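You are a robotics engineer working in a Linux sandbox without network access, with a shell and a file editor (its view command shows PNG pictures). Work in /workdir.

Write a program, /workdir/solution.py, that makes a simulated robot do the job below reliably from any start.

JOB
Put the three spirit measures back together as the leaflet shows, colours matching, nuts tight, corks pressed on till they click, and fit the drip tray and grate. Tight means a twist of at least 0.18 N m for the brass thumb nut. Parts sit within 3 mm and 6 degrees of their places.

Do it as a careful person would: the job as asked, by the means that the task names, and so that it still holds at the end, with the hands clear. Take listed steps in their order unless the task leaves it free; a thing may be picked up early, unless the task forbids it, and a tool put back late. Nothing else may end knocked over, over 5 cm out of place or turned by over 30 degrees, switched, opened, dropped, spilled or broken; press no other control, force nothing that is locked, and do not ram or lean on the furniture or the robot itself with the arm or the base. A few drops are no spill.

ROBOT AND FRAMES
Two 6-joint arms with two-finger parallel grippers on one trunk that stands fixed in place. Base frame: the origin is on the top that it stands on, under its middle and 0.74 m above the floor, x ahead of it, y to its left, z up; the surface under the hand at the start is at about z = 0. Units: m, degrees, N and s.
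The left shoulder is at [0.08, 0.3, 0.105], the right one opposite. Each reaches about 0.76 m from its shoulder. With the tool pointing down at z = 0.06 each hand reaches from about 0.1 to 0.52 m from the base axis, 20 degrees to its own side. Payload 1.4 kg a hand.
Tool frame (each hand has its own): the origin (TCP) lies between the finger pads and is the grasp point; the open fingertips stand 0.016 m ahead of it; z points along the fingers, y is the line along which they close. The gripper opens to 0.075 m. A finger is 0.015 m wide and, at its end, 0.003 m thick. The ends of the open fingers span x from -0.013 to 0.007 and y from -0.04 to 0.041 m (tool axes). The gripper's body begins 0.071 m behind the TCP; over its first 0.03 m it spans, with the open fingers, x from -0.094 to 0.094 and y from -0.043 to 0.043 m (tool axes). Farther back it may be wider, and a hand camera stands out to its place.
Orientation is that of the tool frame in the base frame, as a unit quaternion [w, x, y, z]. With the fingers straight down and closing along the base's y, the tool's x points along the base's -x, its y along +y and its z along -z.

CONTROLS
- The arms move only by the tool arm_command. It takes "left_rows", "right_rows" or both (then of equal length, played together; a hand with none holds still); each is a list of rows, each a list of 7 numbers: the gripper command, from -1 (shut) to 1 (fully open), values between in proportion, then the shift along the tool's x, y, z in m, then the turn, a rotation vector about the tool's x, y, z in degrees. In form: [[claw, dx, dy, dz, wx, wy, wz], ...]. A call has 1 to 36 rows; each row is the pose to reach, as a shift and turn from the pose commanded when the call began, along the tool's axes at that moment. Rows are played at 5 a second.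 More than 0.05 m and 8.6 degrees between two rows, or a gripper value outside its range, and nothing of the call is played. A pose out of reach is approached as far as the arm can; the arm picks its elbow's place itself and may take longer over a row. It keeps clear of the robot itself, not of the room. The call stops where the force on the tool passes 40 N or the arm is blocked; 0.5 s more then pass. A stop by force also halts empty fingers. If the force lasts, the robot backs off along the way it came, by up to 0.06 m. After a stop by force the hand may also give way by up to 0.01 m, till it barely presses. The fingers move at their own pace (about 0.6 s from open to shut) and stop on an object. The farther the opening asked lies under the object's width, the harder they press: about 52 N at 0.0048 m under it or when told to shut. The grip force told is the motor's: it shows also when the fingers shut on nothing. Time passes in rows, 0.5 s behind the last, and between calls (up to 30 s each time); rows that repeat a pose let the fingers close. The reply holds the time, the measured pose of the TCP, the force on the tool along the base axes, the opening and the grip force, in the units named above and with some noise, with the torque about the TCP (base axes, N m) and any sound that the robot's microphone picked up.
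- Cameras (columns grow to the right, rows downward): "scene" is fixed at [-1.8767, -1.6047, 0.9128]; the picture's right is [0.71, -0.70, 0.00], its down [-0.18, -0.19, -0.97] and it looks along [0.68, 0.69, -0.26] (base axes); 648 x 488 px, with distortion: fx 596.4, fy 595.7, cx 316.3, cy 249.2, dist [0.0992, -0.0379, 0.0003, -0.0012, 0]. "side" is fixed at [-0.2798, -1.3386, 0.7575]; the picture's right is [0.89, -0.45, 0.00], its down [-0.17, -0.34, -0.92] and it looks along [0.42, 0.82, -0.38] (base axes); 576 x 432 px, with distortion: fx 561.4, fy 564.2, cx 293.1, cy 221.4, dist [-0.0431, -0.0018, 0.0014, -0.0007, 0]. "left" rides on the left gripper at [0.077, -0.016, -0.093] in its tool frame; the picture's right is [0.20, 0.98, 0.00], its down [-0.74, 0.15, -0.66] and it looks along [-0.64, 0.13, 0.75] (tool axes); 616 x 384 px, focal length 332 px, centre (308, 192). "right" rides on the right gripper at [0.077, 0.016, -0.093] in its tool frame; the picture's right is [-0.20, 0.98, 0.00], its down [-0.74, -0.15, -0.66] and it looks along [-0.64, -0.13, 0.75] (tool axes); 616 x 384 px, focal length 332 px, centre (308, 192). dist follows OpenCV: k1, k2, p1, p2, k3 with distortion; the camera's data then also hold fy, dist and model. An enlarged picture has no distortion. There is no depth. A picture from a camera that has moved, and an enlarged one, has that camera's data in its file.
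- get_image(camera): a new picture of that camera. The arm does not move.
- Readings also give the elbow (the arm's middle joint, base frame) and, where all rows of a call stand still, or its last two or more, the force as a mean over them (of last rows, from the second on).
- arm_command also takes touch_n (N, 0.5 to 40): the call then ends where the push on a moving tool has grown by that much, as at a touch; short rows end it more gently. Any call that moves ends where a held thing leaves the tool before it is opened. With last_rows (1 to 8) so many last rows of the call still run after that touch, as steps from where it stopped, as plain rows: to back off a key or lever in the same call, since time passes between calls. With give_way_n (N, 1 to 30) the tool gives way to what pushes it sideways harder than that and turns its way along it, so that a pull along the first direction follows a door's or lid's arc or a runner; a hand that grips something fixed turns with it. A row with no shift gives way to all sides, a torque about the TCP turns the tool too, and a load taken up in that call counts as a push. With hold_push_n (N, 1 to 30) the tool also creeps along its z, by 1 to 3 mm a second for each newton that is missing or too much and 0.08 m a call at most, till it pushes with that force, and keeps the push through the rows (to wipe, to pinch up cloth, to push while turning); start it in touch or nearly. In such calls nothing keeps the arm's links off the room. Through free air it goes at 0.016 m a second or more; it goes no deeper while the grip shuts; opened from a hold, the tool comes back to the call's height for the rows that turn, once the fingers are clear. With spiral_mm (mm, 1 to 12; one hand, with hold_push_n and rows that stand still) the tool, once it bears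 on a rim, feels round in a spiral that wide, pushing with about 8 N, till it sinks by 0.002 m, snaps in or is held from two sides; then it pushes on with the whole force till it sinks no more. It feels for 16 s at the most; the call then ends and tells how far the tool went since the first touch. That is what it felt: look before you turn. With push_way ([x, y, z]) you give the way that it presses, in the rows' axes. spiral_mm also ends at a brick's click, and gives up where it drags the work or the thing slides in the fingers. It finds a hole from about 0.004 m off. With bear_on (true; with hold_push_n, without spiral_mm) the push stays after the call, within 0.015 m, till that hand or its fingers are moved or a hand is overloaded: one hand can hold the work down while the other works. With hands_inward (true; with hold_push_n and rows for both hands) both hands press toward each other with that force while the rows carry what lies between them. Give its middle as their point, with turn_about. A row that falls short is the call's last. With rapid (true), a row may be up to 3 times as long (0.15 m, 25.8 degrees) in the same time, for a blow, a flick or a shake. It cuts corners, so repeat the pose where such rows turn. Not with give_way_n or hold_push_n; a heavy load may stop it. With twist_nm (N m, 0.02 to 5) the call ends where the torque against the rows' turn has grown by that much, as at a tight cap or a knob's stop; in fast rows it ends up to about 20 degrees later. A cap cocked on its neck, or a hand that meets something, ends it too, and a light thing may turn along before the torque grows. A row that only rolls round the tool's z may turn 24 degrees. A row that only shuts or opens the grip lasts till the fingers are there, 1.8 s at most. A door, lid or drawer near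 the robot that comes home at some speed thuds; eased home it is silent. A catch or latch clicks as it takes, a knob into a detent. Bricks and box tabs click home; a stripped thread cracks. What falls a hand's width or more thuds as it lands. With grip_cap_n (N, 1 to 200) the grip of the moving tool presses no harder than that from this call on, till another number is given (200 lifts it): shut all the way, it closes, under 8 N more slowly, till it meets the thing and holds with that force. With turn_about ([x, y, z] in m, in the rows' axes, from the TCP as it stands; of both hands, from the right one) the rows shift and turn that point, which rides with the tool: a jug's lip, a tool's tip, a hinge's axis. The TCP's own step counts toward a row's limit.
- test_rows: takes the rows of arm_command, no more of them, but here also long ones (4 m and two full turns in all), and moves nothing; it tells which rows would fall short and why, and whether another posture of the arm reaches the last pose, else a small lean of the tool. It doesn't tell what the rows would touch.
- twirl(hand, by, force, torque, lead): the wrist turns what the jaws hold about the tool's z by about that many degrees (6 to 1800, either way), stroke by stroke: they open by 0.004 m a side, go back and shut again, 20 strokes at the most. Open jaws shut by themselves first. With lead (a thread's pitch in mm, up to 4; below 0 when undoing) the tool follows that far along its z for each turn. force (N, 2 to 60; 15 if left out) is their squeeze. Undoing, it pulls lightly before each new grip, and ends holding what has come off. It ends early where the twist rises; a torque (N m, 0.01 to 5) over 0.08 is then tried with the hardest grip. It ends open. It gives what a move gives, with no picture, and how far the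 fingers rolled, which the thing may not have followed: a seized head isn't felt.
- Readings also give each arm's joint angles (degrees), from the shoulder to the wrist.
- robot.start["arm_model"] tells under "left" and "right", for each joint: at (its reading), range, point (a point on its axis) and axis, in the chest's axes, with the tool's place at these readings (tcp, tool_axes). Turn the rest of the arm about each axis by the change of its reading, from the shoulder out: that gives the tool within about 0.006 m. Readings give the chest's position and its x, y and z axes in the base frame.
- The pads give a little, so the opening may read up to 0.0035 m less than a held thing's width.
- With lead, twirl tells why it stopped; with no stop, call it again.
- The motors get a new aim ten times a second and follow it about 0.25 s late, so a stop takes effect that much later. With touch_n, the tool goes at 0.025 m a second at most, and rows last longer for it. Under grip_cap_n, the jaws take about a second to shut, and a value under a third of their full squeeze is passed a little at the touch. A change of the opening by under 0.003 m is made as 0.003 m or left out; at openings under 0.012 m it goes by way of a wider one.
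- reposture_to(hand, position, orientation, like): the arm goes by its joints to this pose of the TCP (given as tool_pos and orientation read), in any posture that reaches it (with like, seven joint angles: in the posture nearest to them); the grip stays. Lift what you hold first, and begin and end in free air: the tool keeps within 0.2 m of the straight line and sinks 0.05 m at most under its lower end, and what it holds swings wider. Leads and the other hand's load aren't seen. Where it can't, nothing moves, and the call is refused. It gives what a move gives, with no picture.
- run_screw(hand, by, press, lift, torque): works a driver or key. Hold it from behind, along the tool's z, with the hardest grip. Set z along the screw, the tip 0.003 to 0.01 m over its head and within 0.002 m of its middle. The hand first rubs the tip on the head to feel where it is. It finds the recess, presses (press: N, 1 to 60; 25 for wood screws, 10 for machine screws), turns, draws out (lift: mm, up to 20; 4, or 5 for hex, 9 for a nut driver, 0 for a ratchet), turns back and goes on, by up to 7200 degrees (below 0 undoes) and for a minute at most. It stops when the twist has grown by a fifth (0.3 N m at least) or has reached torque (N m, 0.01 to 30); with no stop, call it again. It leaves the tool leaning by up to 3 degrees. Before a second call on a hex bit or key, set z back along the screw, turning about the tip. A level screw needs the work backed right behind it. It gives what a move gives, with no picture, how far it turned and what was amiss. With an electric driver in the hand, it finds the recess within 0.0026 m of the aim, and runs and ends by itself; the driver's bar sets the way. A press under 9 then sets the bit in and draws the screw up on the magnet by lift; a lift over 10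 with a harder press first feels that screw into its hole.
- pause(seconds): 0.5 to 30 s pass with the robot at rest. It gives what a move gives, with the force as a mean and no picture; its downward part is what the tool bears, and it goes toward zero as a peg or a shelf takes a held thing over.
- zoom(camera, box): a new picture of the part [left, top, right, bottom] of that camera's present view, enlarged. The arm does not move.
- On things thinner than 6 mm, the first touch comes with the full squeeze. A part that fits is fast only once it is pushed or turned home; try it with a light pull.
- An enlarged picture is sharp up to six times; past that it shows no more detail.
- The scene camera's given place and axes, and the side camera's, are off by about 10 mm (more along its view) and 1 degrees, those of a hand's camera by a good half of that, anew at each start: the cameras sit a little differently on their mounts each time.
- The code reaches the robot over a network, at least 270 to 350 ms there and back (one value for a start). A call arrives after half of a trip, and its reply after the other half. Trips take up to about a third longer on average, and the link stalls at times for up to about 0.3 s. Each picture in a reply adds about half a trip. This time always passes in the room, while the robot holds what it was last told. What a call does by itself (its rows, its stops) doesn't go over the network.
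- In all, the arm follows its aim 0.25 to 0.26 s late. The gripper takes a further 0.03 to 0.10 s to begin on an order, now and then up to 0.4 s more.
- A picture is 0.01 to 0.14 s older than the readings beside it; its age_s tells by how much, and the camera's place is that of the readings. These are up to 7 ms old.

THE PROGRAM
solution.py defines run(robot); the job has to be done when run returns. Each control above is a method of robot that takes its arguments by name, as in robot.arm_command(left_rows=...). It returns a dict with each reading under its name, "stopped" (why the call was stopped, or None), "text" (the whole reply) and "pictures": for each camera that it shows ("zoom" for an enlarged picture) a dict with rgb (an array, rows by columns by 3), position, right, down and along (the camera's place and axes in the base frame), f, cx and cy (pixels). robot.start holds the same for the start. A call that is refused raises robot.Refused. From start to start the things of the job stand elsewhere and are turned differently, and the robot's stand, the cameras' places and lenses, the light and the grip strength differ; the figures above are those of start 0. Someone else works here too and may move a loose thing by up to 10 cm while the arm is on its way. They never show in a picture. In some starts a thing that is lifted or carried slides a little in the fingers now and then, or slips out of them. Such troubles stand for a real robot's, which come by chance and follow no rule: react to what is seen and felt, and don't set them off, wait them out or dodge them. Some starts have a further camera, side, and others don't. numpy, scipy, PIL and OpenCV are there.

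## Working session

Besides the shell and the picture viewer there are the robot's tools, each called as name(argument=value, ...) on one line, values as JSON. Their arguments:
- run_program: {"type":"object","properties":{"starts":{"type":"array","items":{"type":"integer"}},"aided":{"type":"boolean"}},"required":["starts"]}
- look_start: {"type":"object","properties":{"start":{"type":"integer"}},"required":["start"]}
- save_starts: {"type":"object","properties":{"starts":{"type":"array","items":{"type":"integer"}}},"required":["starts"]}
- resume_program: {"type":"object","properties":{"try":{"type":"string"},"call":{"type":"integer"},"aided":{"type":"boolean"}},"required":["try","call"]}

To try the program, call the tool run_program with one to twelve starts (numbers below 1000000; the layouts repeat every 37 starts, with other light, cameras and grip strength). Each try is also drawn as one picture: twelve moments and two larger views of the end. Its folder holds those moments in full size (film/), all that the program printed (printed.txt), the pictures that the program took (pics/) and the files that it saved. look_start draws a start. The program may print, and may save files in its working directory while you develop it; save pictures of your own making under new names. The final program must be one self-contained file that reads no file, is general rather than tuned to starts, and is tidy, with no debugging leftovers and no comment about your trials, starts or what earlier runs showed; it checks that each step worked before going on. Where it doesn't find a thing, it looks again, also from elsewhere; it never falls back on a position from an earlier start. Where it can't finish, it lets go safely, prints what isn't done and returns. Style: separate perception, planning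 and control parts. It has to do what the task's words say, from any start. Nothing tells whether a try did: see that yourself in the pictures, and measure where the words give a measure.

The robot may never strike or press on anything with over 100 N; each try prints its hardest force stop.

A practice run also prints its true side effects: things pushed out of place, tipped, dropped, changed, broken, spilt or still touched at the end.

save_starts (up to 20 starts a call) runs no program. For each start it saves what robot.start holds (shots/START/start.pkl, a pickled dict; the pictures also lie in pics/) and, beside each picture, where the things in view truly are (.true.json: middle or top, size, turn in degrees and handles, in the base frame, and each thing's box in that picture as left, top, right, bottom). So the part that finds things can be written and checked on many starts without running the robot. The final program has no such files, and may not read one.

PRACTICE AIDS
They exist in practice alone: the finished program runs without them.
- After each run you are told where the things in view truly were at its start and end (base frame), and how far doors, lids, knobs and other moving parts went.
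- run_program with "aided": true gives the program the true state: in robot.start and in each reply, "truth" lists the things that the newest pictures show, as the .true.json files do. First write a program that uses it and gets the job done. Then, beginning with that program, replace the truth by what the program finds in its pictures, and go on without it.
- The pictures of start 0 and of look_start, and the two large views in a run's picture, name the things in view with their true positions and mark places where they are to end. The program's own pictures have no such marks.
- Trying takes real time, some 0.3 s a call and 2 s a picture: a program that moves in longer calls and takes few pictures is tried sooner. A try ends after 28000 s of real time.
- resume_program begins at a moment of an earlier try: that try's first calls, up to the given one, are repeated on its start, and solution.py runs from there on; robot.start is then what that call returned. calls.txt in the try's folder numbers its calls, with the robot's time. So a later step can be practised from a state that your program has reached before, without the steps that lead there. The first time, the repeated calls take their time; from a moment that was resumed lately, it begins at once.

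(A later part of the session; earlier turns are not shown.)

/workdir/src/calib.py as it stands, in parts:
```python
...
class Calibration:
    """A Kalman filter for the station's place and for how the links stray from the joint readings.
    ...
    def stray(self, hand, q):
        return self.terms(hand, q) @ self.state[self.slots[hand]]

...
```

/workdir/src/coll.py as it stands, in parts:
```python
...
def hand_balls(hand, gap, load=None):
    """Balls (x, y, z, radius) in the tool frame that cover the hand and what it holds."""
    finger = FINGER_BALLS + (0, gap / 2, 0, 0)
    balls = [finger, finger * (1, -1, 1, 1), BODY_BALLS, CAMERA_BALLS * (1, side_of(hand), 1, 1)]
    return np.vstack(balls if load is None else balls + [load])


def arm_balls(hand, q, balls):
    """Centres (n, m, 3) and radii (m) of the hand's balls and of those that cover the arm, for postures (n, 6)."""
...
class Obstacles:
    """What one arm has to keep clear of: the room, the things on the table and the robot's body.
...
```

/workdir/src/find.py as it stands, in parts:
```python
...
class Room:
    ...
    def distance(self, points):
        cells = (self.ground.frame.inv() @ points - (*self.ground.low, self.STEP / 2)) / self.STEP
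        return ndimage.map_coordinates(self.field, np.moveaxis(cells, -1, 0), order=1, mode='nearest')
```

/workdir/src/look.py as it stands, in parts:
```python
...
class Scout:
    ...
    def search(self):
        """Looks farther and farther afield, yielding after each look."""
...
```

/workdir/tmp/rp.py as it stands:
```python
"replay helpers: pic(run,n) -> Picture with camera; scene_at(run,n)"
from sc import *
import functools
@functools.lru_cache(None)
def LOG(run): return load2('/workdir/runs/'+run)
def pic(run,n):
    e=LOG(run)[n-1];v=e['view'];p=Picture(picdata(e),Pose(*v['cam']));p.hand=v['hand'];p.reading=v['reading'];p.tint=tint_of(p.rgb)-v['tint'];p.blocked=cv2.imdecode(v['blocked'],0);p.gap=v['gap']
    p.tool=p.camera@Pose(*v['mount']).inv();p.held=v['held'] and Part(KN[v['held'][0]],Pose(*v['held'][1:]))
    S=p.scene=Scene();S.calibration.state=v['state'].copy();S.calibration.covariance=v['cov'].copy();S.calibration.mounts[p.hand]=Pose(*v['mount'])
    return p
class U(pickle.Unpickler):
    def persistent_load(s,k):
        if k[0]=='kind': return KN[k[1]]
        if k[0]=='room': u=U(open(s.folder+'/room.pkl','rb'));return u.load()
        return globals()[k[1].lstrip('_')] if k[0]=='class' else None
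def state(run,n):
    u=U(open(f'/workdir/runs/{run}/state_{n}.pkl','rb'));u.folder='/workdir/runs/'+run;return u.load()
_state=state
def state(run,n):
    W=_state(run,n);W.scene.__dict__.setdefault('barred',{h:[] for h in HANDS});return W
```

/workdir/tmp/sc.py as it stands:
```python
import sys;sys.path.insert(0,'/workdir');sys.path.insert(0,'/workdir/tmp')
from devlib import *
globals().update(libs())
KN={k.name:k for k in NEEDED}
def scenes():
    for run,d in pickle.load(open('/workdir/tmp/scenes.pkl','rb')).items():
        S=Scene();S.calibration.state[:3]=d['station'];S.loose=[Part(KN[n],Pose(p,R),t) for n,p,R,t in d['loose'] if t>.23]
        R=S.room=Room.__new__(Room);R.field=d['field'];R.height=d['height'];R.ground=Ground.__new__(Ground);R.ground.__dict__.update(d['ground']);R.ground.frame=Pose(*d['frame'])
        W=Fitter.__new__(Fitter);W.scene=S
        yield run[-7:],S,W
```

```bash
cd /workdir/tmp; grep -h -B1 "barred" ../runs/038_start40/notes.txt | grep -A1 "robot's body" | cut -c1-400 | grep -v "^--" | tail -14; cat > q.py <<'E'
from rp import *
import re
L=LOG('038_start40');cmd=None
txt=open('/workdir/runs/038_start40/notes.txt').read().split('\n')
for a,b in zip(txt,txt[1:]):
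    if "robot's body" in a and 'barred' in b:
        hand=b.split()[2];q=np.radians([float(x) for x in re.search(r'\[(.*?)\]',b)[1].split()]);o=Obstacles(None,[])
        n=int(b.split()[0]);v=[e['view'] for e in L[:n] if 'view' in e][-1];c=Calibration();c.state=v['state'];r=q-c.stray(hand,q)
        for x in (q,r):
            ce,ra=arm_balls(hand,x[None],hand_balls(hand,.037));d=o.body.distance(ce)[0]-ra;m=np.argsort(d)[:3];print(n,hand,re.search(r'short by (\S+)',a)[1],[(int(i),ce[0,i].round(3).tolist(),round(d[i]*1000)) for i in m])
E
python3 q.py
```

```text
 540   # right hand would fall short: row 26, 27 (row 26: the arm would meet the robot's body; short by 0.016 m and 0.0 degrees; another posture of the arm reaches the last pose)
 540 barred right [135.4  27.6  16.2  64.6 -24.1 -50.6] [4.3 8.8] 0.101
 549   # right hand would fall short: row 19 (row 19: the arm would meet the robot's body; short by 0.006 m and 0.0 degrees; no clear posture reaches the last pose from here; it does with the tool turned by [-
 549 barred right [134.3   4.6  27.5  62.2 -44.8  96. ] [40.2  2.3] 0.09
 558   # right hand would fall short: row 24, 25, 26, 27, 28 (row 24: the arm would meet the robot's body; short by 0.004 m and 1.0 degrees; no clear posture reaches the last pose from here; it does with the t
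 558 barred right [130.   19.2   4.8  75.5  -8.4 -41.2] [52.4 20.6] 0.027
 567   # right hand would fall short: row 14, 15 (row 14: the arm would meet the robot's body; short by 0.019 m and 0.0 degrees; no clear posture reaches the last pose from here; it does with the tool turned b
 567 barred right [126.3 -17.1  63.2   5.  -24.7  27.4] [ 5.  -1.7] 0.164
 576   # right hand would fall short: row 32, 33, 34 (row 32: the arm would meet the robot's body; short by 0.011 m and 0.0 degrees; no clear posture reaches the last pose from here)
 576 barred right [124.2   2.6  29.9  52.   -2.5 -65.9] [17.6 11.6] 0.041
 611   # right hand would fall short: row 30, 36 (row 30: the arm would meet the robot's body; short by 0.014 m and 331.0 degrees; another posture of the arm reaches the last pose)
 611 barred right [138.8  13.1  16.1  72.5 -20.  -43.9] [54.8 33.8] 0.093
 620   # right hand would fall short: row 25, 26, 27 (row 25: the arm would meet the robot's body; short by 0.005 m and 0.0 degrees; no clear posture reaches the last pose from here)
 620 barred right [127.9   9.9  22.8  55.7 -12.  -31.8] [18.7  7.3] 0.041
486 right 0.006 [(15, [-0.041, -0.05, 0.06], 10), (29, [-0.029, -0.05, 0.172], 11), (40, [-0.061, -0.044, 0.184], 11)]
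486 right 0.006 [(40, [-0.049, -0.041, 0.188], 2), (14, [-0.07, -0.017, 0.176], 4), (41, [-0.072, -0.028, 0.188], 5)]
495 right 0.026 [(14, [-0.073, -0.014, 0.172], 6), (41, [-0.078, -0.024, 0.184], 9), (40, [-0.062, -0.044, 0.184], 11)]
495 right 0.026 [(14, [-0.059, -0.011, 0.177], -8), (41, [-0.065, -0.021, 0.189], -5), (40, [-0.048, -0.041, 0.19], 1)]
504 right 0.013 [(15, [-0.039, -0.044, 0.01], 4), (16, [-0.039, -0.047, 0.017], 5), (17, [-0.039, -0.047, 0.027], 5)]
504 right 0.013 [(15, [-0.029, -0.042, 0.014], -4), (17, [-0.029, -0.045, 0.031], -2), (16, [-0.029, -0.046, 0.021], -2)]
513 right 0.021 [(49, [-0.001, -0.05, 0.142], 9), (15, [-0.062, -0.022, 0.008], 11), (16, [-0.066, -0.023, 0.014], 14)]
513 right 0.021 [(15, [-0.056, -0.023, 0.013], 5), (18, [-0.059, -0.022, 0.027], 7), (16, [-0.059, -0.023, 0.019], 7)]
522 right 0.012 [(40, [-0.061, -0.044, 0.184], 11), (14, [-0.078, -0.016, 0.172], 12), (41, [-0.081, -0.028, 0.184], 13)]
522 right 0.012 [(14, [-0.065, -0.013, 0.176], -2), (41, [-0.069, -0.024, 0.188], 0), (40, [-0.048, -0.041, 0.189], 2)]
531 right 0.006 [(15, [-0.04, -0.047, 0.01], 7), (16, [-0.041, -0.051, 0.016], 9), (17, [-0.041, -0.051, 0.026], 9)]
531 right 0.006 [(15, [-0.029, -0.047, 0.014], 0), (17, [-0.03, -0.049, 0.031], 2), (16, [-0.03, -0.05, 0.021], 2)]
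540 right 0.016 [(15, [-0.061, -0.022, 0.009], 10), (16, [-0.066, -0.022, 0.014], 14), (49, [-0.036, -0.056, 0.152], 15)]
540 right 0.016 [(15, [-0.053, -0.021, 0.014], 2), (49, [-0.026, -0.049, 0.158], 6), (16, [-0.058, -0.022, 0.019], 6)]
549 right 0.006 [(14, [-0.08, -0.02, 0.172], 15), (15, [-0.045, -0.056, 0.06], 17), (41, [-0.086, -0.031, 0.183], 19)]
549 right 0.006 [(14, [-0.066, -0.017, 0.177], 1), (41, [-0.073, -0.027, 0.188], 5), (40, [-0.056, -0.047, 0.189], 10)]
558 right 0.004 [(57, [-0.138, -0.064, 0.33], 21), (58, [-0.168, -0.028, 0.309], 30), (15, [-0.079, -0.029, 0.072], 32)]
558 right 0.004 [(57, [-0.126, -0.061, 0.338], 11), (58, [-0.155, -0.024, 0.318], 14), (59, [-0.151, -0.029, 0.282], 22)]
567 right 0.019 [(22, [-0.033, -0.053, 0.058], 1), (15, [-0.04, -0.04, 0.01], 1), (20, [-0.037, -0.047, 0.041], 2)]
567 right 0.019 [(15, [-0.03, -0.038, 0.013], -6), (20, [-0.028, -0.045, 0.045], -5), (17, [-0.03, -0.041, 0.03], -5)]
576 right 0.011 [(18, [-0.062, -0.026, 0.054], 11), (15, [-0.062, -0.025, 0.039], 12), (19, [-0.065, -0.026, 0.064], 13)]
576 right 0.011 [(18, [-0.056, -0.026, 0.059], 6), (60, [-0.104, -0.039, 0.223], 7), (15, [-0.057, -0.025, 0.044], 7)]
611 right 0.014 [(15, [-0.07, -0.052, 0.076], 36), (16, [-0.075, -0.052, 0.082], 41), (18, [-0.076, -0.053, 0.09], 47)]
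611 right 0.014 [(15, [-0.061, -0.051, 0.081], 33), (16, [-0.066, -0.052, 0.087], 38), (18, [-0.067, -0.052, 0.095], 45)]
620 right 0.005 [(15, [-0.057, -0.028, 0.042], 8), (16, [-0.06, -0.028, 0.049], 10), (18, [-0.059, -0.03, 0.057], 10)]
620 right 0.005 [(15, [-0.049, -0.027, 0.048], 1), (16, [-0.052, -0.027, 0.054], 2), (18, [-0.051, -0.028, 0.062], 3)]
```

View /workdir/runs/038_start40/film.png

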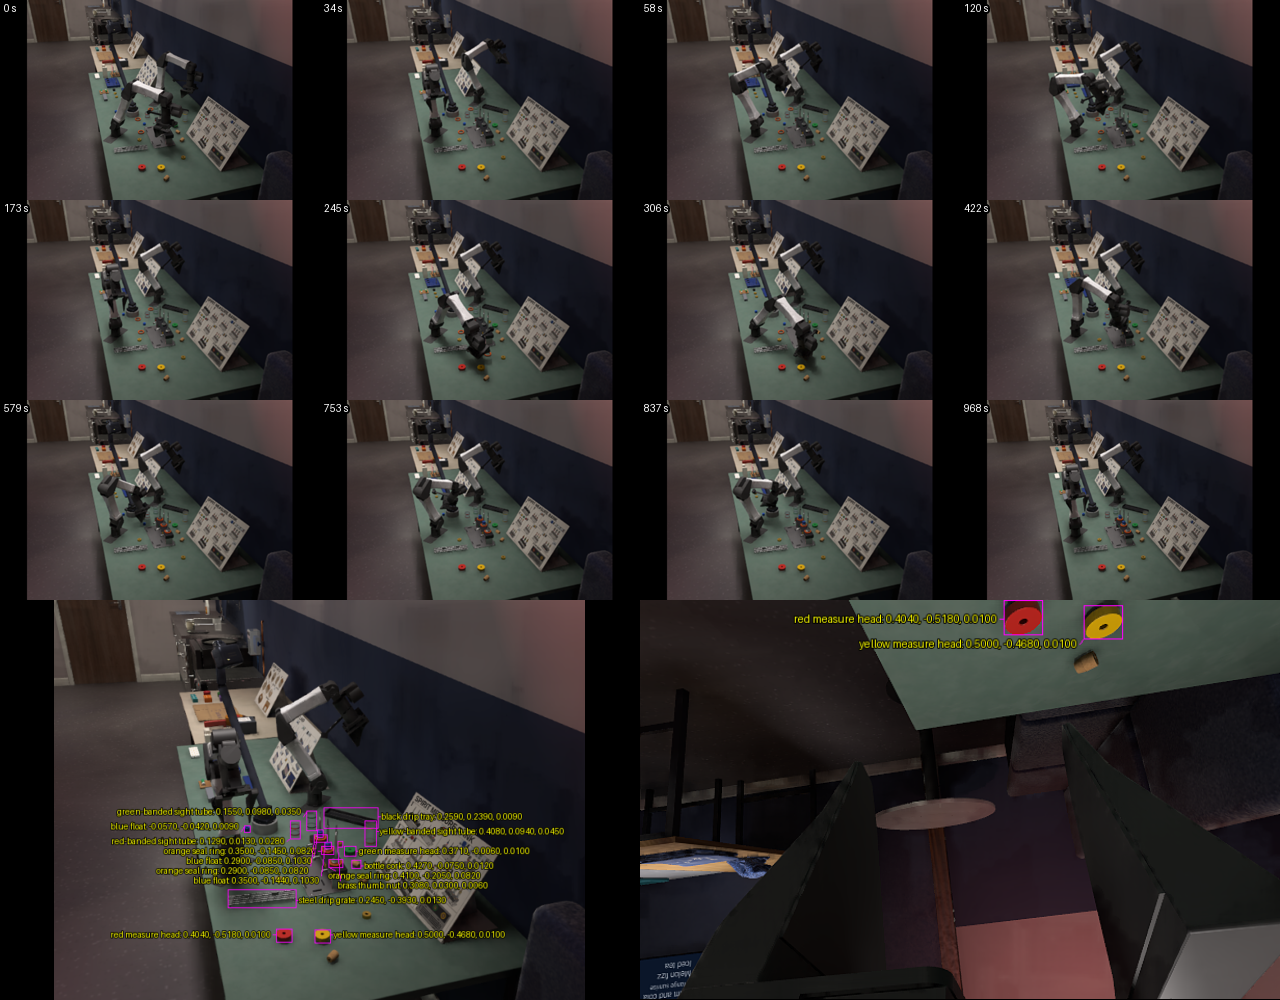

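```bash
cd /workdir; ls; wc -l src/*; cat build.sh; cat src/arm.py
```

```text
__pycache__
build.sh
devlib.py
fake.py
lst.py
mont.py
pics
runs
shots
solution.py
src
start0
tmp
   287 src/arm.py
   109 src/calib.py
   178 src/coll.py
    76 src/dev0.py
    80 src/dev1.py
    59 src/dev2.py
    20 src/e1.py
    33 src/e2.py
    23 src/e3.py
    13 src/e4.py
    17 src/e5.py
    66 src/e6.py
    61 src/e7.py
    67 src/e8.py
    15 src/e9.py
   381 src/find.py
   169 src/geom.py
    12 src/head.py
    38 src/kin.py
    67 src/log.py
   294 src/look.py
   366 src/plan.py
   148 src/scene.py
   223 src/things.py
   300 src/track.py
   516 src/work.py
  3618 total
#!/bin/sh
# usage: build.sh [RESUME python tuple] [STOP_AFTER python string] [extra python line]   (dev build with logging)
cd /workdir/src; for f in head geom track things calib find scene coll plan arm look work log; do cat $f.py; done > ../solution.py
echo "RESUME=${1:-None};STOP_AFTER=${2:-None}" >> ../solution.py
echo "$3" >> ../solution.py
cd ..; python3 -c "import solution"; date


# ---------------------------------------------------------------- control: one arm

MOST_ROWS, ROW_TIME, ROW_SHIFT, ROW_TURN = 36, 0.2, 0.044, np.radians(7.8)


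class Trouble(Exception):
    """A step that did not go as it should."""


class NotFound(Trouble):
    """A part that is nowhere on the table."""


class Missed(Trouble):
    """A grip that did not get its part."""


class Barred(Trouble):
    """A move that the robot would not make."""


def first_short_row(text):
    """The index of the first row that a reply names as not reached, or None."""
    named = re.search(r'(?:fall short|as far as the arm can): row (\d+)', text)
    return named and int(named[1]) - 1


def dead_band(hand, q):
    """How far friction holds each joint behind its command."""
    return np.radians([0.22, 0.3, 0.2, 0.25, 0.27, 0.22] + np.abs(gravity_torques(hand, q)) * [0, 0.05, 0.05, 0.12, 0, 0])


def rows_along(hand, corners, pace=1.0):
    """Postures, one for each row, along a joint path; they start and end gently."""
    fine = np.vstack([np.linspace(a, b, 25)[:-1] for a, b in zip(corners, corners[1:])] + [corners[-1]])
    places, axes = arm_frames(hand, fine)
    turns = np.linalg.norm(turn_of(axes[-1][1:] @ axes[-1][:-1].swapaxes(1, 2)), axis=1)
    shifts = np.linalg.norm(np.diff(places[-1], axis=0), axis=1)
    joints = np.abs(np.diff(fine, axis=0)).max(1)
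    done = np.r_[0, np.cumsum(np.max([shifts / ROW_SHIFT, turns / ROW_TURN, joints / 0.2], axis=0) / pace + 1e-9)]
    count = int(done[-1] + 1.4) + 1
    steps = np.minimum(1, np.minimum(0.55 * np.arange(1, count + 1), 0.4 * np.arange(count, 0, -1)))
    return np.array([np.interp(np.cumsum(steps) / steps.sum() * done[-1], done, column) for column in fine.T]).T


def in_short_steps(start, poses):
    """The poses, with more put between those that lie too far apart for one row."""
    rows = []
    for before, pose in zip([start, *poses], poses):
        step = pose.offset_from(before, before.p)
        count = int(max(np.linalg.norm(step[:3]) / ROW_SHIFT, np.linalg.norm(step[3:]) / ROW_TURN) / 1.08) + 1
        rows += [before.toward(pose, (i + 1) / count) for i in range(count)]
    return rows


class Arm:
    """An arm with its gripper and camera. Poses and postures are true ones, unless they are called readings."""

    def __init__(self, robot, hand, calibration):
        self.robot, self.hand, self.calibration = robot, hand, calibration
        self.opening = FULL_OPENING
        self.held = self.taken = None       # the held part in the tool frame: as last seen, and as it was gripped
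        self.reply, self.heard = robot.start, ''
        self.commanded = self.read_pose()
        self.refused = None                 # the posture at which a move has fallen short
        self.lens = robot.start['pictures'][hand]
        self.table_tint = table_tint(self.lens['rgb'])

    def read_pose(self):
        w, x, y, z = self.reply[self.hand + '_orientation']
        return Pose(self.reply[self.hand + '_tool_pos'], Rotation.from_quat([x, y, z, w]).as_matrix())

    @property
    def reading(self):
        """The joint readings, refined by the tool's place, which is read more finely."""
        yaw, shoulder, _, elbow, pitch, swing, roll = np.radians(self.reply[self.hand + '_joint angles'])
        side = side_of(self.hand)
        q = np.array([side * yaw, shoulder, elbow - np.pi / 2, pitch, side * (np.pi / 2 - swing), side * roll])
        return q + np.linalg.pinv(jacobian(self.hand, q)[:3], 0.05) @ (self.read_pose().p - forward(self.hand, q).p)

    @property
    def posture(self):
        return self.reading + self.calibration.stray(self.hand, self.reading)

    @property
    def pose(self):
        return forward(self.hand, self.posture)

    @property
    def parked(self):
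        return travel(self.posture, mirrored(self.hand, PARKED)) < 0.03

    @property
    def eye(self):
        return self.calibration.camera(self.hand, self.reading).p

    @property
    def gap(self):
        return self.reply[self.hand + '_finger_gap']

    @property
    def force(self):
        return np.array(self.reply[self.hand + '_contact_force'])

    @property
    def twist(self):
        """The torque against a clockwise turn, seen from above."""
        return self.reply[self.hand + '_wrist_torque'][2]

    @property
    def carried(self):
        """The held part where it is now."""
        return Part(self.held.kind, self.pose @ self.held.pose)

    @property
    def balls(self):
        load = self.held and np.insert(self.held.pose @ self.held.kind.cells, 3, self.held.kind.cell_radius, axis=1)
        return hand_balls(self.hand, max(self.gap, self.opening), load)

    def reading_for(self, posture):
        rough = posture - self.calibration.stray(self.hand, posture)
        return within_limits(posture - self.calibration.stray(self.hand, rough))

    def posture_for(self, pose):
        posture = inverse(self.hand, pose.p, pose.R)
        if joint_room(posture) < -1:
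            raise Trouble('the pose is out of reach')
        return posture

    def call(self, name, **arguments):
        before = self.reading
        try:
            self.reply = getattr(self.robot, name)(**arguments)
        except self.robot.Refused as refusal:
            raise Trouble(f'a call was refused: {refusal}') from refusal
        self.heard += str(self.reply.get('heard', ''))
        self.calibration.moved(self.hand, travel(before, self.reading))

    def fix_command(self):
        """Makes the commanded pose a known one. Only for free air."""
        present = self.read_pose()
        self.call('reposture_to', hand=self.hand, position=self.reply[self.hand + '_tool_pos'],
                  orientation=self.reply[self.hand + '_orientation'], like=self.reply[self.hand + '_joint angles'])
        self.commanded = present

    def as_rows(self, poses):
        claw, steps = 2 * self.opening / FULL_OPENING - 1, self.commanded.inv() @ Pose.stack(poses)
        return {self.hand + '_rows': np.c_[np.full(len(poses), claw), steps.p, np.degrees(turn_of(steps.R))].tolist()}

    def play(self, poses, **options):
        """Commands the poses, given as readings, row by row. Tells whether a touch or twist that was asked for ended it."""
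        poses = in_short_steps(self.commanded, poses)
        for first in range(0, len(poses), MOST_ROWS):
            batch, leaning = poses[first:first + MOST_ROWS], 'leant on' in self.reply['text']
            self.call('arm_command', **self.as_rows(batch), **options)
            short, why = first_short_row(self.reply['text']), self.reply['stopped']
            self.commanded = self.read_pose() if why or short is not None else batch[-1]
            if short is not None:
                self.refused = self.posture
                raise Barred(f'the {self.hand} arm fell short')
            if why and 'left the tool' not in why and options.keys() & {'touch_n', 'twist_nm'}:
                return True
            if why:
                raise Trouble(f'the {self.hand} arm was held up: {why}')
            if 'leant on' in self.reply['text'] and not leaning:
                raise Trouble(f'the {self.hand} arm touched something')
        return False

    def readings_through(self, corners, pace=1.0):
        """One reading for each row of a move by the joints, from the present command through the postures."""
        start = inverse(self.hand, self.commanded.p, self.commanded.R)
        start = start if joint_room(start) > -1 else self.reading
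        return rows_along(self.hand, np.array([start] + [self.reading_for(q) for q in corners]), pace)

    def follow(self, corners, pace=1.0):
        self.play(list(forward(self.hand, self.readings_through(corners, pace))))

    def first_barred(self, corners, onward=()):
        """Asks the robot about a move through the postures and on through the poses: where it would fall short, or None."""
        readings = np.array([*self.readings_through(corners), *(self.reading_for(self.posture_for(pose)) for pose in onward)])
        readings = readings[np.unique(np.linspace(0, len(readings) - 1, MOST_ROWS).round().astype(int))]
        try:
            short = first_short_row(self.robot.test_rows(**self.as_rows(list(forward(self.hand, readings))))['text'])
        except self.robot.Refused:
            return None
        return None if short is None else readings[short] + self.calibration.stray(self.hand, readings[short])

    def make_room(self, obstacles):
        """Edges away from whatever hems the arm in."""
        for _ in range(3):
            escapes = plan_escapes(self.hand, self.posture, obstacles, self.balls)[:12]
            escape = next((posture for posture in escapes if self.first_barred([posture]) is None), None)
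            note('escape', len(escapes), escape is not None, obstacles.clearance(self.hand, self.posture, self.balls) * 1000)
            if escape is None:
                return
            self.follow([escape], 0.5)
            if obstacles.clearance(self.hand, escape, self.balls)[0] > 0.02:
                return

    def go(self, posture, obstacles, opening=None, onward=()):
        """Moves round the obstacles to the posture, where the fingers are to have that opening.

        It sets out only if the robot would also go on from there through the onward poses."""
        wanted = self.opening if opening is None else opening
        if wanted < self.opening - 0.002:
            self.set_opening(wanted)
        for _ in range(3):
            path = plan_path(self.hand, self.posture, posture, obstacles, self.balls)
            barred = self.posture if path is None else self.first_barred(path[1:], onward)
            if barred is None:
                self.follow(path[1:])
                if wanted > self.opening + 0.002:
                    self.set_opening(wanted)
                return
            if path is not None:
                note('barred', self.hand, np.degrees(barred), np.ravel(obstacles.gaps(self.hand, barred[None], self.balls)) * 1000, round(travel(barred, posture), 3))
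                obstacles.bar(self.hand, barred, self.balls)
            if travel(barred, posture) < travel(barred, self.posture):
                break
            self.make_room(obstacles)
        raise Barred(f'the {self.hand} arm has no free way')

    def trace(self, poses, pushes=(), **options):
        """Passes through the poses, one a row, with each joint commanded ahead by its friction.

        For each pose there may be a push: a force, and the point of the tool at which it is to act."""
        postures = np.array([self.reading] + [self.reading_for(self.posture_for(pose)) for pose in poses])
        lead, commands = np.nan_to_num(inverse(self.hand, self.commanded.p, self.commanded.R) - postures[0]), []
        for before, q, push in itertools.zip_longest(postures[:-1], postures[1:], pushes):
            band = dead_band(self.hand, q)
            lead = np.clip(lead + 4 * (q - before), -band, band)
            ahead = lead + (yielding(self.hand, q, *push) if push else 0)
            commands.append(forward(self.hand, within_limits(q + ahead)))
        return self.play(commands, **options)

    def slide(self, goal, speed=0.06, **options):
        """Moves the tool in a straight line."""
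        start = self.pose
        way = goal.offset_from(start, start.p)
        count = int(max(np.linalg.norm(way[:3]) / (speed * ROW_TIME), np.linalg.norm(way[3:]) / 0.08)) + 1
        shares = np.arange(1, count + 1) / count
        return self.trace([start.toward(goal, share) for share in np.r_[shares[:-1], 1 - 0.25 / count, 1]], **options)

    def settle(self, goal, tolerance=0.0007, tries=5):
        """Nudges the command until the tool, or what it holds, rests at the goal or meets something; height counts half."""
        force, lever = self.force, 0.12 if self.held and not self.held.kind.round else 0.03
        for _ in range(tries):
            pivot = self.carried.pose.p if self.held else self.pose.p
            miss = goal.offset_from(self.pose, pivot)
            if np.linalg.norm(miss * (1, 1, 0.5, lever, lever, lever)) < tolerance or np.linalg.norm(self.force - force) > 12:
                break
            self.play([self.commanded.nudged(0.85 * miss, pivot + self.commanded.p - self.pose.p)])

    def relax(self):
        """Stops pressing on whatever the tool touches."""
        self.play([self.read_pose().raised(0.0004)])

    def set_opening(self, opening, **options):
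        self.opening = float(np.clip(opening, 0, FULL_OPENING))
        self.play([self.commanded], **options)

    def picture(self, point=None, span=0.06):
        """A new picture; with a point, an enlarged one that shows 'span' metres from top to bottom around it."""
        if point is None:
            data = self.robot.get_image(camera=self.hand)['pictures'][self.hand]
        else:
            lens = self.lens
            size = np.array(lens['rgb'].shape[1::-1])
            local = self.calibration.camera(self.hand, self.reading).inv() @ point
            half = size / 2 * np.clip(span * lens['f'] / local[2] / size[1], 1 / 6, 1)
            middle = np.clip((lens['cx'], lens['cy']) + lens['f'] * local[:2] / local[2], half, size - half)
            box = np.r_[middle - half, middle + half].round().astype(int).tolist()
            data = self.robot.zoom(camera=self.hand, box=box)['pictures']['zoom']
        return self.framed(data)

    def framed(self, data):
        """The picture with its camera's true pose, and with the hand marked as hiding what lies behind it."""
        picture = Picture(data, self.calibration.mounts[self.hand])
        picture.hand, picture.reading, picture.tint = self.hand, self.reading, tint_of(picture.rgb) - self.table_tint
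        for hull in FINGER_HULLS:
            for side in (1, -1):
                picture.block((hull + (0, self.gap / 2, 0)) * (1, side, 1), 0.0005)
        picture.block(PALM_HULL)
        picture.camera = self.calibration.camera(self.hand, self.reading)
        return picture
```

```bash
cd /workdir; cat src/coll.py src/log.py; cat tmp/ed.py
```

```text
# ---------------------------------------------------------------- planning: room and paths

FINGER_BALLS = np.array([       # x, distance outside the pad, z, radius (tool axes)
    [-0.003, 0.0015, 0.012, 0.004], [-0.005, 0.002, 0.005, 0.005], [-0.012, 0.002, -0.002, 0.005],
    [-0.003, 0.002, -0.003, 0.005], [-0.006, 0.004, -0.013, 0.007], [-0.020, 0.004, -0.015, 0.007],
    [-0.007, 0.008, -0.029, 0.010], [-0.028, 0.008, -0.031, 0.010], [-0.008, 0.011, -0.047, 0.013],
    [-0.032, 0.011, -0.047, 0.013], [-0.052, 0.011, -0.049, 0.013], [-0.009, 0.012, -0.066, 0.015],
    [-0.034, 0.012, -0.066, 0.015], [-0.058, 0.012, -0.066, 0.015], [-0.080, 0.012, -0.070, 0.015]])
BODY_BALLS = np.array(
    [[x, y, -0.086, 0.017] for x in (-0.011, -0.034, -0.057, -0.079) for y in (-0.026, 0.0, 0.026)]
    + [[-0.044, 0.0, z, 0.032] for z in (-0.115, -0.14, -0.166)])
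CAMERA_BALLS = np.array([[0.0, 0.003, -0.122, 0.008], [0.02, 0.007, -0.117, 0.008], [0.04, 0.011, -0.112, 0.008],
                         [0.06, 0.014, -0.107, 0.008], [0.085, 0.018, -0.103, 0.018]])
TRUNK_POSTS = [(0.0, 0.0, 0.051, 0.058), (0.0, 0.0, 0.03, 0.12)]        # x, y, radius, top
TRUNK_BALLS = np.array([[-0.365 * z, 0.0, 0.1 + z, 0.025] for z in np.arange(0, 0.45, 0.02)] + [[-0.13, 0.0, 0.63, 0.1]])
BASE_LOW, BASE_HIGH = (-0.031, -0.104, -0.15), (0.031, 0.104, -0.04)        # of an arm's foot, from ARM_BASE
SHOULDER_RADIUS, ARM_RADIUS, BODY_DOUBT = 0.054, 0.041, 0.008


def hand_balls(hand, gap, load=None):
    """Balls (x, y, z, radius) in the tool frame that cover the hand and what it holds."""
    finger = FINGER_BALLS + (0, gap / 2, 0, 0)
    balls = [finger, finger * (1, -1, 1, 1), BODY_BALLS, CAMERA_BALLS * (1, side_of(hand), 1, 1)]
    return np.vstack(balls if load is None else balls + [load])


def arm_balls(hand, q, balls):
    """Centres (n, m, 3) and radii (m) of the hand's balls and of those that cover the arm, for postures (n, 6)."""
    (shoulder, elbow, wrist, swing, tcp), axes = arm_frames(hand, q)
    crook = elbow + axes[2] @ (0.04, 0, 0.06)
    links = [(shoulder + (elbow - shoulder) * t, 0.04) for t in (0.4, 0.6, 0.8, 1.0)]
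    links += [(crook + (wrist - crook) * t, 0.036) for t in (0.0, 0.25, 0.5, 0.75, 1.0)]
    links += [((wrist + swing) / 2, 0.038)] + [(swing + axes[3] @ (0, 0, z), 0.036) for z in (0.035, 0.069)]
    centres = np.concatenate([tcp[:, None] + balls[:, :3] @ axes[4].swapaxes(1, 2),
                              np.stack([centre for centre, _ in links], axis=1)], axis=1)
    return centres, np.r_[balls[:, 3], [radius for _, radius in links]]


def own_clearance(hand, q, centres, radii):
    """The least gap between the hand's balls and the arm's own shoulder and upper arm."""
    places, axes = arm_frames(hand, q)
    along, rel = axes[1][:, None, :, 2], centres - places[0][:, None]
    upper = np.linalg.norm(rel - along * (rel * along).sum(-1, keepdims=True).clip(0, UPPER_ARM[2]), axis=-1)
    return (np.minimum(upper - ARM_RADIUS, np.linalg.norm(rel, axis=-1) - SHOULDER_RADIUS) - radii).min(1)


class Solids:
    """Upright cylinders, boxes and balls."""

    def __init__(self, posts=(), balls=()):
        self.posts, self.boxes, self.balls = list(posts), [], np.reshape(balls, (-1, 4))

    def add_post(self, x, y, radius, top):
        self.posts.append((x, y, radius, top))

    def add_box(self, pose, low, high):
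        self.boxes.append((pose, np.add(low, high) / 2, np.subtract(high, low) / 2))

    def distance(self, points):
        """From each point (..., 3) to the nearest solid, up to a metre."""
        shape, points = points.shape[:-1], points.reshape(-1, 3).astype(np.float32)
        x, y, radius, top = np.array(self.posts, np.float32).reshape(-1, 4).T
        out, up = np.hypot(points[:, :1] - x, points[:, 1:2] - y) - radius, points[:, 2:] - top
        nearest = (np.hypot(out.clip(0), up.clip(0)) + np.maximum(out, up).clip(None, 0)).min(1, initial=1)
        for pose, middle, half in self.boxes:
            out = np.abs((points - pose.p) @ pose.R - middle) - half
            nearest = np.minimum(nearest, np.linalg.norm(out.clip(0), axis=1) + out.max(1).clip(None, 0))
        centres, radii = self.balls[:, :3].astype(np.float32), self.balls[:, 3].astype(np.float32)
        squared = (points ** 2).sum(1)[:, None] - 2 * points @ centres.T + (centres ** 2).sum(1)
        return np.minimum(nearest, (np.sqrt(squared.clip(0)) - radii).min(1, initial=1)).reshape(shape)


class Obstacles:
    """What one arm has to keep clear of: the room, the things on the table and the robot's body.

    The body's outline is rough, and the robot has the last word on it: 'barred' holds the postures that it would
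    not take, each with how much too roomy they had seemed."""

    def __init__(self, room, barred):
        self.room, self.barred, self.things, self.body = room, barred, Solids(), Solids(TRUNK_POSTS, TRUNK_BALLS)
        for base in ARM_BASE.values():
            self.body.add_box(Pose(base), BASE_LOW, BASE_HIGH)

    def from_things(self, points):
        nearest = self.things.distance(points)
        return np.minimum(nearest, self.room.distance(points)) if self.room else nearest

    def distance(self, points):
        return np.minimum(self.from_things(points), self.body.distance(points))

    def in_view(self, point, eyes, start):
        """How far the lines of sight from the eyes pass the obstacles by, until they are 'start' from the point."""
        shares = np.linspace(start / np.linalg.norm(eyes - point, axis=1), 0.9, 14, axis=1)
        return self.distance(point + (eyes - point)[:, None] * shares[..., None]).min(1)

    def gaps(self, hand, q, balls, table_margin=0.0):
        """For postures (n, 6): the arm's least gaps to the things or the table, and to the body.

        Near the fingertips the table counts as table_margin farther away, so that they may go down to it."""
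        centres, radii = arm_balls(hand, q, balls)
        near_tips = np.r_[balls[:, 2] > -0.035, np.zeros(len(radii) - len(balls), bool)]
        things = np.minimum(self.from_things(centres), centres[..., 2] + table_margin * near_tips) - radii
        body = np.minimum((self.body.distance(centres) - radii).min(1), own_clearance(hand, q, centres[:, :len(balls)], balls[:, 3]))
        return things.min(1), body - sum(excess * np.exp(-(travel(posture, q) / 0.07) ** 2) for posture, excess in self.barred)

    def clearance(self, hand, q, balls, table_margin=0.0):
        """The least gap for postures (n, 6); a small one to the body gets the benefit of the doubt."""
        q = np.atleast_2d(q)
        valid, least = joint_room(q) > 0, np.full(len(q), -1.0)
        if valid.any():
            things, body = self.gaps(hand, q[valid], balls, table_margin)
            least[valid] = np.minimum(things, np.maximum(body, 0.6 * (body + BODY_DOUBT)))
        return least

    def bar(self, hand, posture, balls):
        seeming = self.gaps(hand, posture[None], balls)[1][0]
        self.barred.append((posture, np.clip(seeming + BODY_DOUBT + 0.002, 0.003, 0.04)))


JOINT_LEVER = np.array([0.45, 0.45, 0.35, 0.3, 0.3, 0.25])     # rough travel of the hand (m) per radian


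def travel(a, b):
    return np.linalg.norm((np.asarray(b) - a) * JOINT_LEVER, axis=-1)


def plan_escapes(hand, start, obstacles, balls):
    """Postures a short way off that can be reached without getting more cramped, the roomiest first."""
    start = np.clip(start, JOINT_LOW + 1e-3, JOINT_HIGH - 1e-3)
    steps = np.random.default_rng(len(obstacles.barred)).normal(size=(400, 6)) / JOINT_LEVER
    ends = within_limits(start + 0.04 * steps / travel(0, steps)[:, None])
    room = np.array([obstacles.clearance(hand, start + share * (ends - start), balls) for share in (0, 0.25, 0.5, 1)])
    merit = room[1:].clip(None, 0.04).sum(0) + 0.001 * joint_room(ends).clip(None, 10)
    return [ends[i] for i in np.argsort(-merit) if room[:, i].min() > min(room[0, i], 0.02) - 0.002]


def plan_path(hand, start, goal, obstacles, balls, margin=0.025):
    """Corners of a joint path from start to goal. Close to its ends it may be as tight as they are."""
    ends = np.clip([start, goal], JOINT_LOW + 1e-3, JOINT_HIGH - 1e-3)
    allowed = np.minimum(obstacles.clearance(hand, ends, balls), margin) - 0.002

    def is_free(a, b):
        q = np.linspace(a, b, int(travel(a, b) / 0.012) + 2)
        need = np.minimum(margin, np.minimum(allowed[0] + 0.15 * travel(ends[0], q), allowed[1] + 0.15 * travel(ends[1], q)))
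        return (obstacles.clearance(hand, q, balls) >= need).all()

    def shortened(path):
        kept = [0]
        while kept[-1] < len(path) - 1:
            kept.append(next(j for j in range(len(path) - 1, kept[-1], -1)
                             if j == kept[-1] + 1 or is_free(path[kept[-1]], path[j])))
        return [path[i] for i in kept]

    if is_free(*ends):
        return list(ends)
    random = np.random.default_rng(0)
    middle = ends.mean(0)
    lifts = [np.radians([0, -s, -e, 0, 0, 0]) for s, e in ((12, 0), (12, 12), (30, 0), (25, 20), (45, 5))]
    routes = [[middle + lift] for lift in lifts] + [[ends[0] + a, ends[1] + b] for a in lifts for b in lifts]
    routes += [[end + lift] for end in ends for lift in lifts]
    for route in sorted(([ends[0], *via, ends[1]] for via in routes), key=lambda r: travel(r[:-1], r[1:]).sum()):
        if all(is_free(a, b) for a, b in zip(route, route[1:])):
            return shortened(route)
    trees = [[[ends[0]]], [[ends[1]]]]
    for attempt in range(1200):
        grown, other = trees[attempt % 2], trees[1 - attempt % 2]
        aim = ends[0] + random.uniform(-0.2, 1.2) * (ends[1] - ends[0]) + random.normal(size=6) * 0.5
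        branch = min(grown, key=lambda b: travel(b[-1], aim))
        tip = branch[-1] + (aim - branch[-1]) * min(1, 0.12 / travel(branch[-1], aim))
        if is_free(branch[-1], tip):
            grown.append(branch + [tip])
            link = min(other, key=lambda b: travel(b[-1], tip))
            if is_free(tip, link[-1]):
                path = grown[-1] + link[::-1]
                return shortened(path[::-1] if attempt % 2 else path)
    return None


# ---- development only
import pickle, time, traceback
np.set_printoptions(precision=4,suppress=True,linewidth=170)
class Logged:
    def __init__(s,r): s.r=r; s.start=r.start; s.Refused=r.Refused; s.log=[]; s.tag=None; s.truth=r.start.get('truth'); s.base=0; s.room=0; s.t=0; s.f=open('notes.txt','w',buffering=1); s.brief=[]
    def save(s): pickle.dump(dict(start={k:v for k,v in s.start.items() if k!='pictures'},log=s.log,base=s.base),open('log.pkl','wb'))
    def __getattr__(s,name):
        def call(**k):
            try: o=getattr(s.r,name)(**k)
            except s.Refused as e:
                note('REFUSED',name,e); s.log.append(dict(name=name,args=k,tag=s.tag,refused=str(e))); s.save(); raise
            s.log.append(dict(name=name,args=k,tag=s.tag,out={a:b for a,b in o.items() if a!='pictures'},pics={a:{c:d for c,d in b.items() if c!='rgb'} for a,b in o.get('pictures',{}).items()}))
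            s.t=o.get('time_s',s.t)
            if o.get('pictures'): s.truth=o.get('truth')
            ex=[l for l in o['text'].split('\n') if not l.startswith(('left_','right_','chest','time','taken','stops so far')) and 'allow a turn' not in l and l.strip()]
            if ex and not o.get('pictures'): note('  #',' | '.join(ex)[:200])
            if len(s.log)%100==0: s.save()
            return o
        return call
ROBOT=[None]
def note(*a):
    r=ROBOT[0]
    print('%4d'%(len(r.log)+r.base),*[np.round(x,1 if np.abs(x).max()>1.01 else 3) if isinstance(x,np.ndarray) else x for x in a],file=r.f)
    if a[0]=='TROUBLE': r.brief.append('%d %s'%(len(r.log)+r.base,str(a[1])[:70]))
def truth_of(arm):
    t=[t for t in arm.reply.get('truth',[]) if arm.held.kind.name in t['name']]
    return t and '%s y%.0f t%d %s'%(t[0]['centre'],t[0]['yaw'],t[0]['tilt'],t[0]['foot_top_z'])
class _P(pickle.Pickler):
    def persistent_id(s,o):
        if isinstance(o,Kind): return ('kind',o.name)
        if isinstance(o,Logged): return ('robot',0)
        if o is _Fitter: return ('class','_Fitter')
        if isinstance(o,type) and globals().get(o.__name__) is o and o.__name__!='Rotation': return ('class',o.__name__)
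        if isinstance(o,Picture): return ('pic',0)
        if isinstance(o,Room): return ('room',0) if s.skip else None
class _U(pickle.Unpickler):
    def persistent_load(s,k):
        if k[0]=='kind': return [x for x in NEEDED if x.name==k[1]][0]
        if k[0]=='room': return _U(open(s.folder+'/room.pkl','rb')).load()
        return ROBOT[0] if k[0]=='robot' else globals()[k[1]] if k[0]=='class' else None
def keep(worker,name):
    r=ROBOT[0];n=len(r.log)+r.base;note('== state',name,'t=%d'%r.t,'cpu=%d'%time.process_time())
    if name=='survey': note('   loose',*['%s%s%.2f'%(p.kind.name,p.middle[:2].round(2),p.trust) for p in worker.scene.loose])
    if r.room is not worker.scene.room.field:
        r.room=worker.scene.room.field;p=_P(open('room.pkl','wb'));p.skip=False;p.dump(worker.scene.room)
    p=_P(open(f'state_{n}.pkl','wb'));p.skip=True;p.dump(worker)
    if STOP_AFTER and name==STOP_AFTER: raise Trouble('asked to stop')
def restore(folder,n):
    u=_U(open(f'/workdir/runs/{folder}/state_{n}.pkl','rb'));u.folder='/workdir/runs/'+folder;w=u.load();ROBOT[0].base=n
    if type(w) is not _Fitter: w.__class__=_Fitter
    return w
_framed=Arm.framed
def _f(a,data):
    p=_framed(a,data);r=ROBOT[0];c=a.calibration
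    r.log[-1]['view']=dict(hand=a.hand,cam=(p.camera.p,p.camera.R),mount=(c.mounts[a.hand].p,c.mounts[a.hand].R),state=c.state.copy(),cov=c.covariance.astype('f4'),tint=a.table_tint,held=a.held and (a.held.kind.name,a.held.pose.p,a.held.pose.R),blocked=cv2.imencode('.png',p.blocked)[1],reading=a.reading,gap=a.gap)
    return p
Arm.framed=_f
_run,_Fitter=run,Fitter
def run(robot):
    global Fitter
    r=ROBOT[0]=Logged(robot)
    if RESUME: w=restore(*RESUME);Fitter=lambda robot:w
    try: _run(r)
    except Exception: traceback.print_exc(file=r.f);print(traceback.format_exc()[-500:])
    finally: r.save();print('t=%d calls=%d'%(r.t,len(r.log)),'; '.join(r.brief)[-600:])
def ed(f,*pairs):
    p='/workdir/src/'+f+'.py';s=open(p).read()
    for a,b in zip(pairs[::2],pairs[1::2]):
        if '…' in a:
            h,t=a.split('…');assert s.count(h)==1,(f,h,s.count(h));i=s.index(h);j=s.index(t,i+len(h)) if t else len(s);s=s[:i]+b+s[j:]
        else:
            assert s.count(a)==1,(f,a,s.count(a));s=s.replace(a,b)
    open(p,'w').write(s)
```

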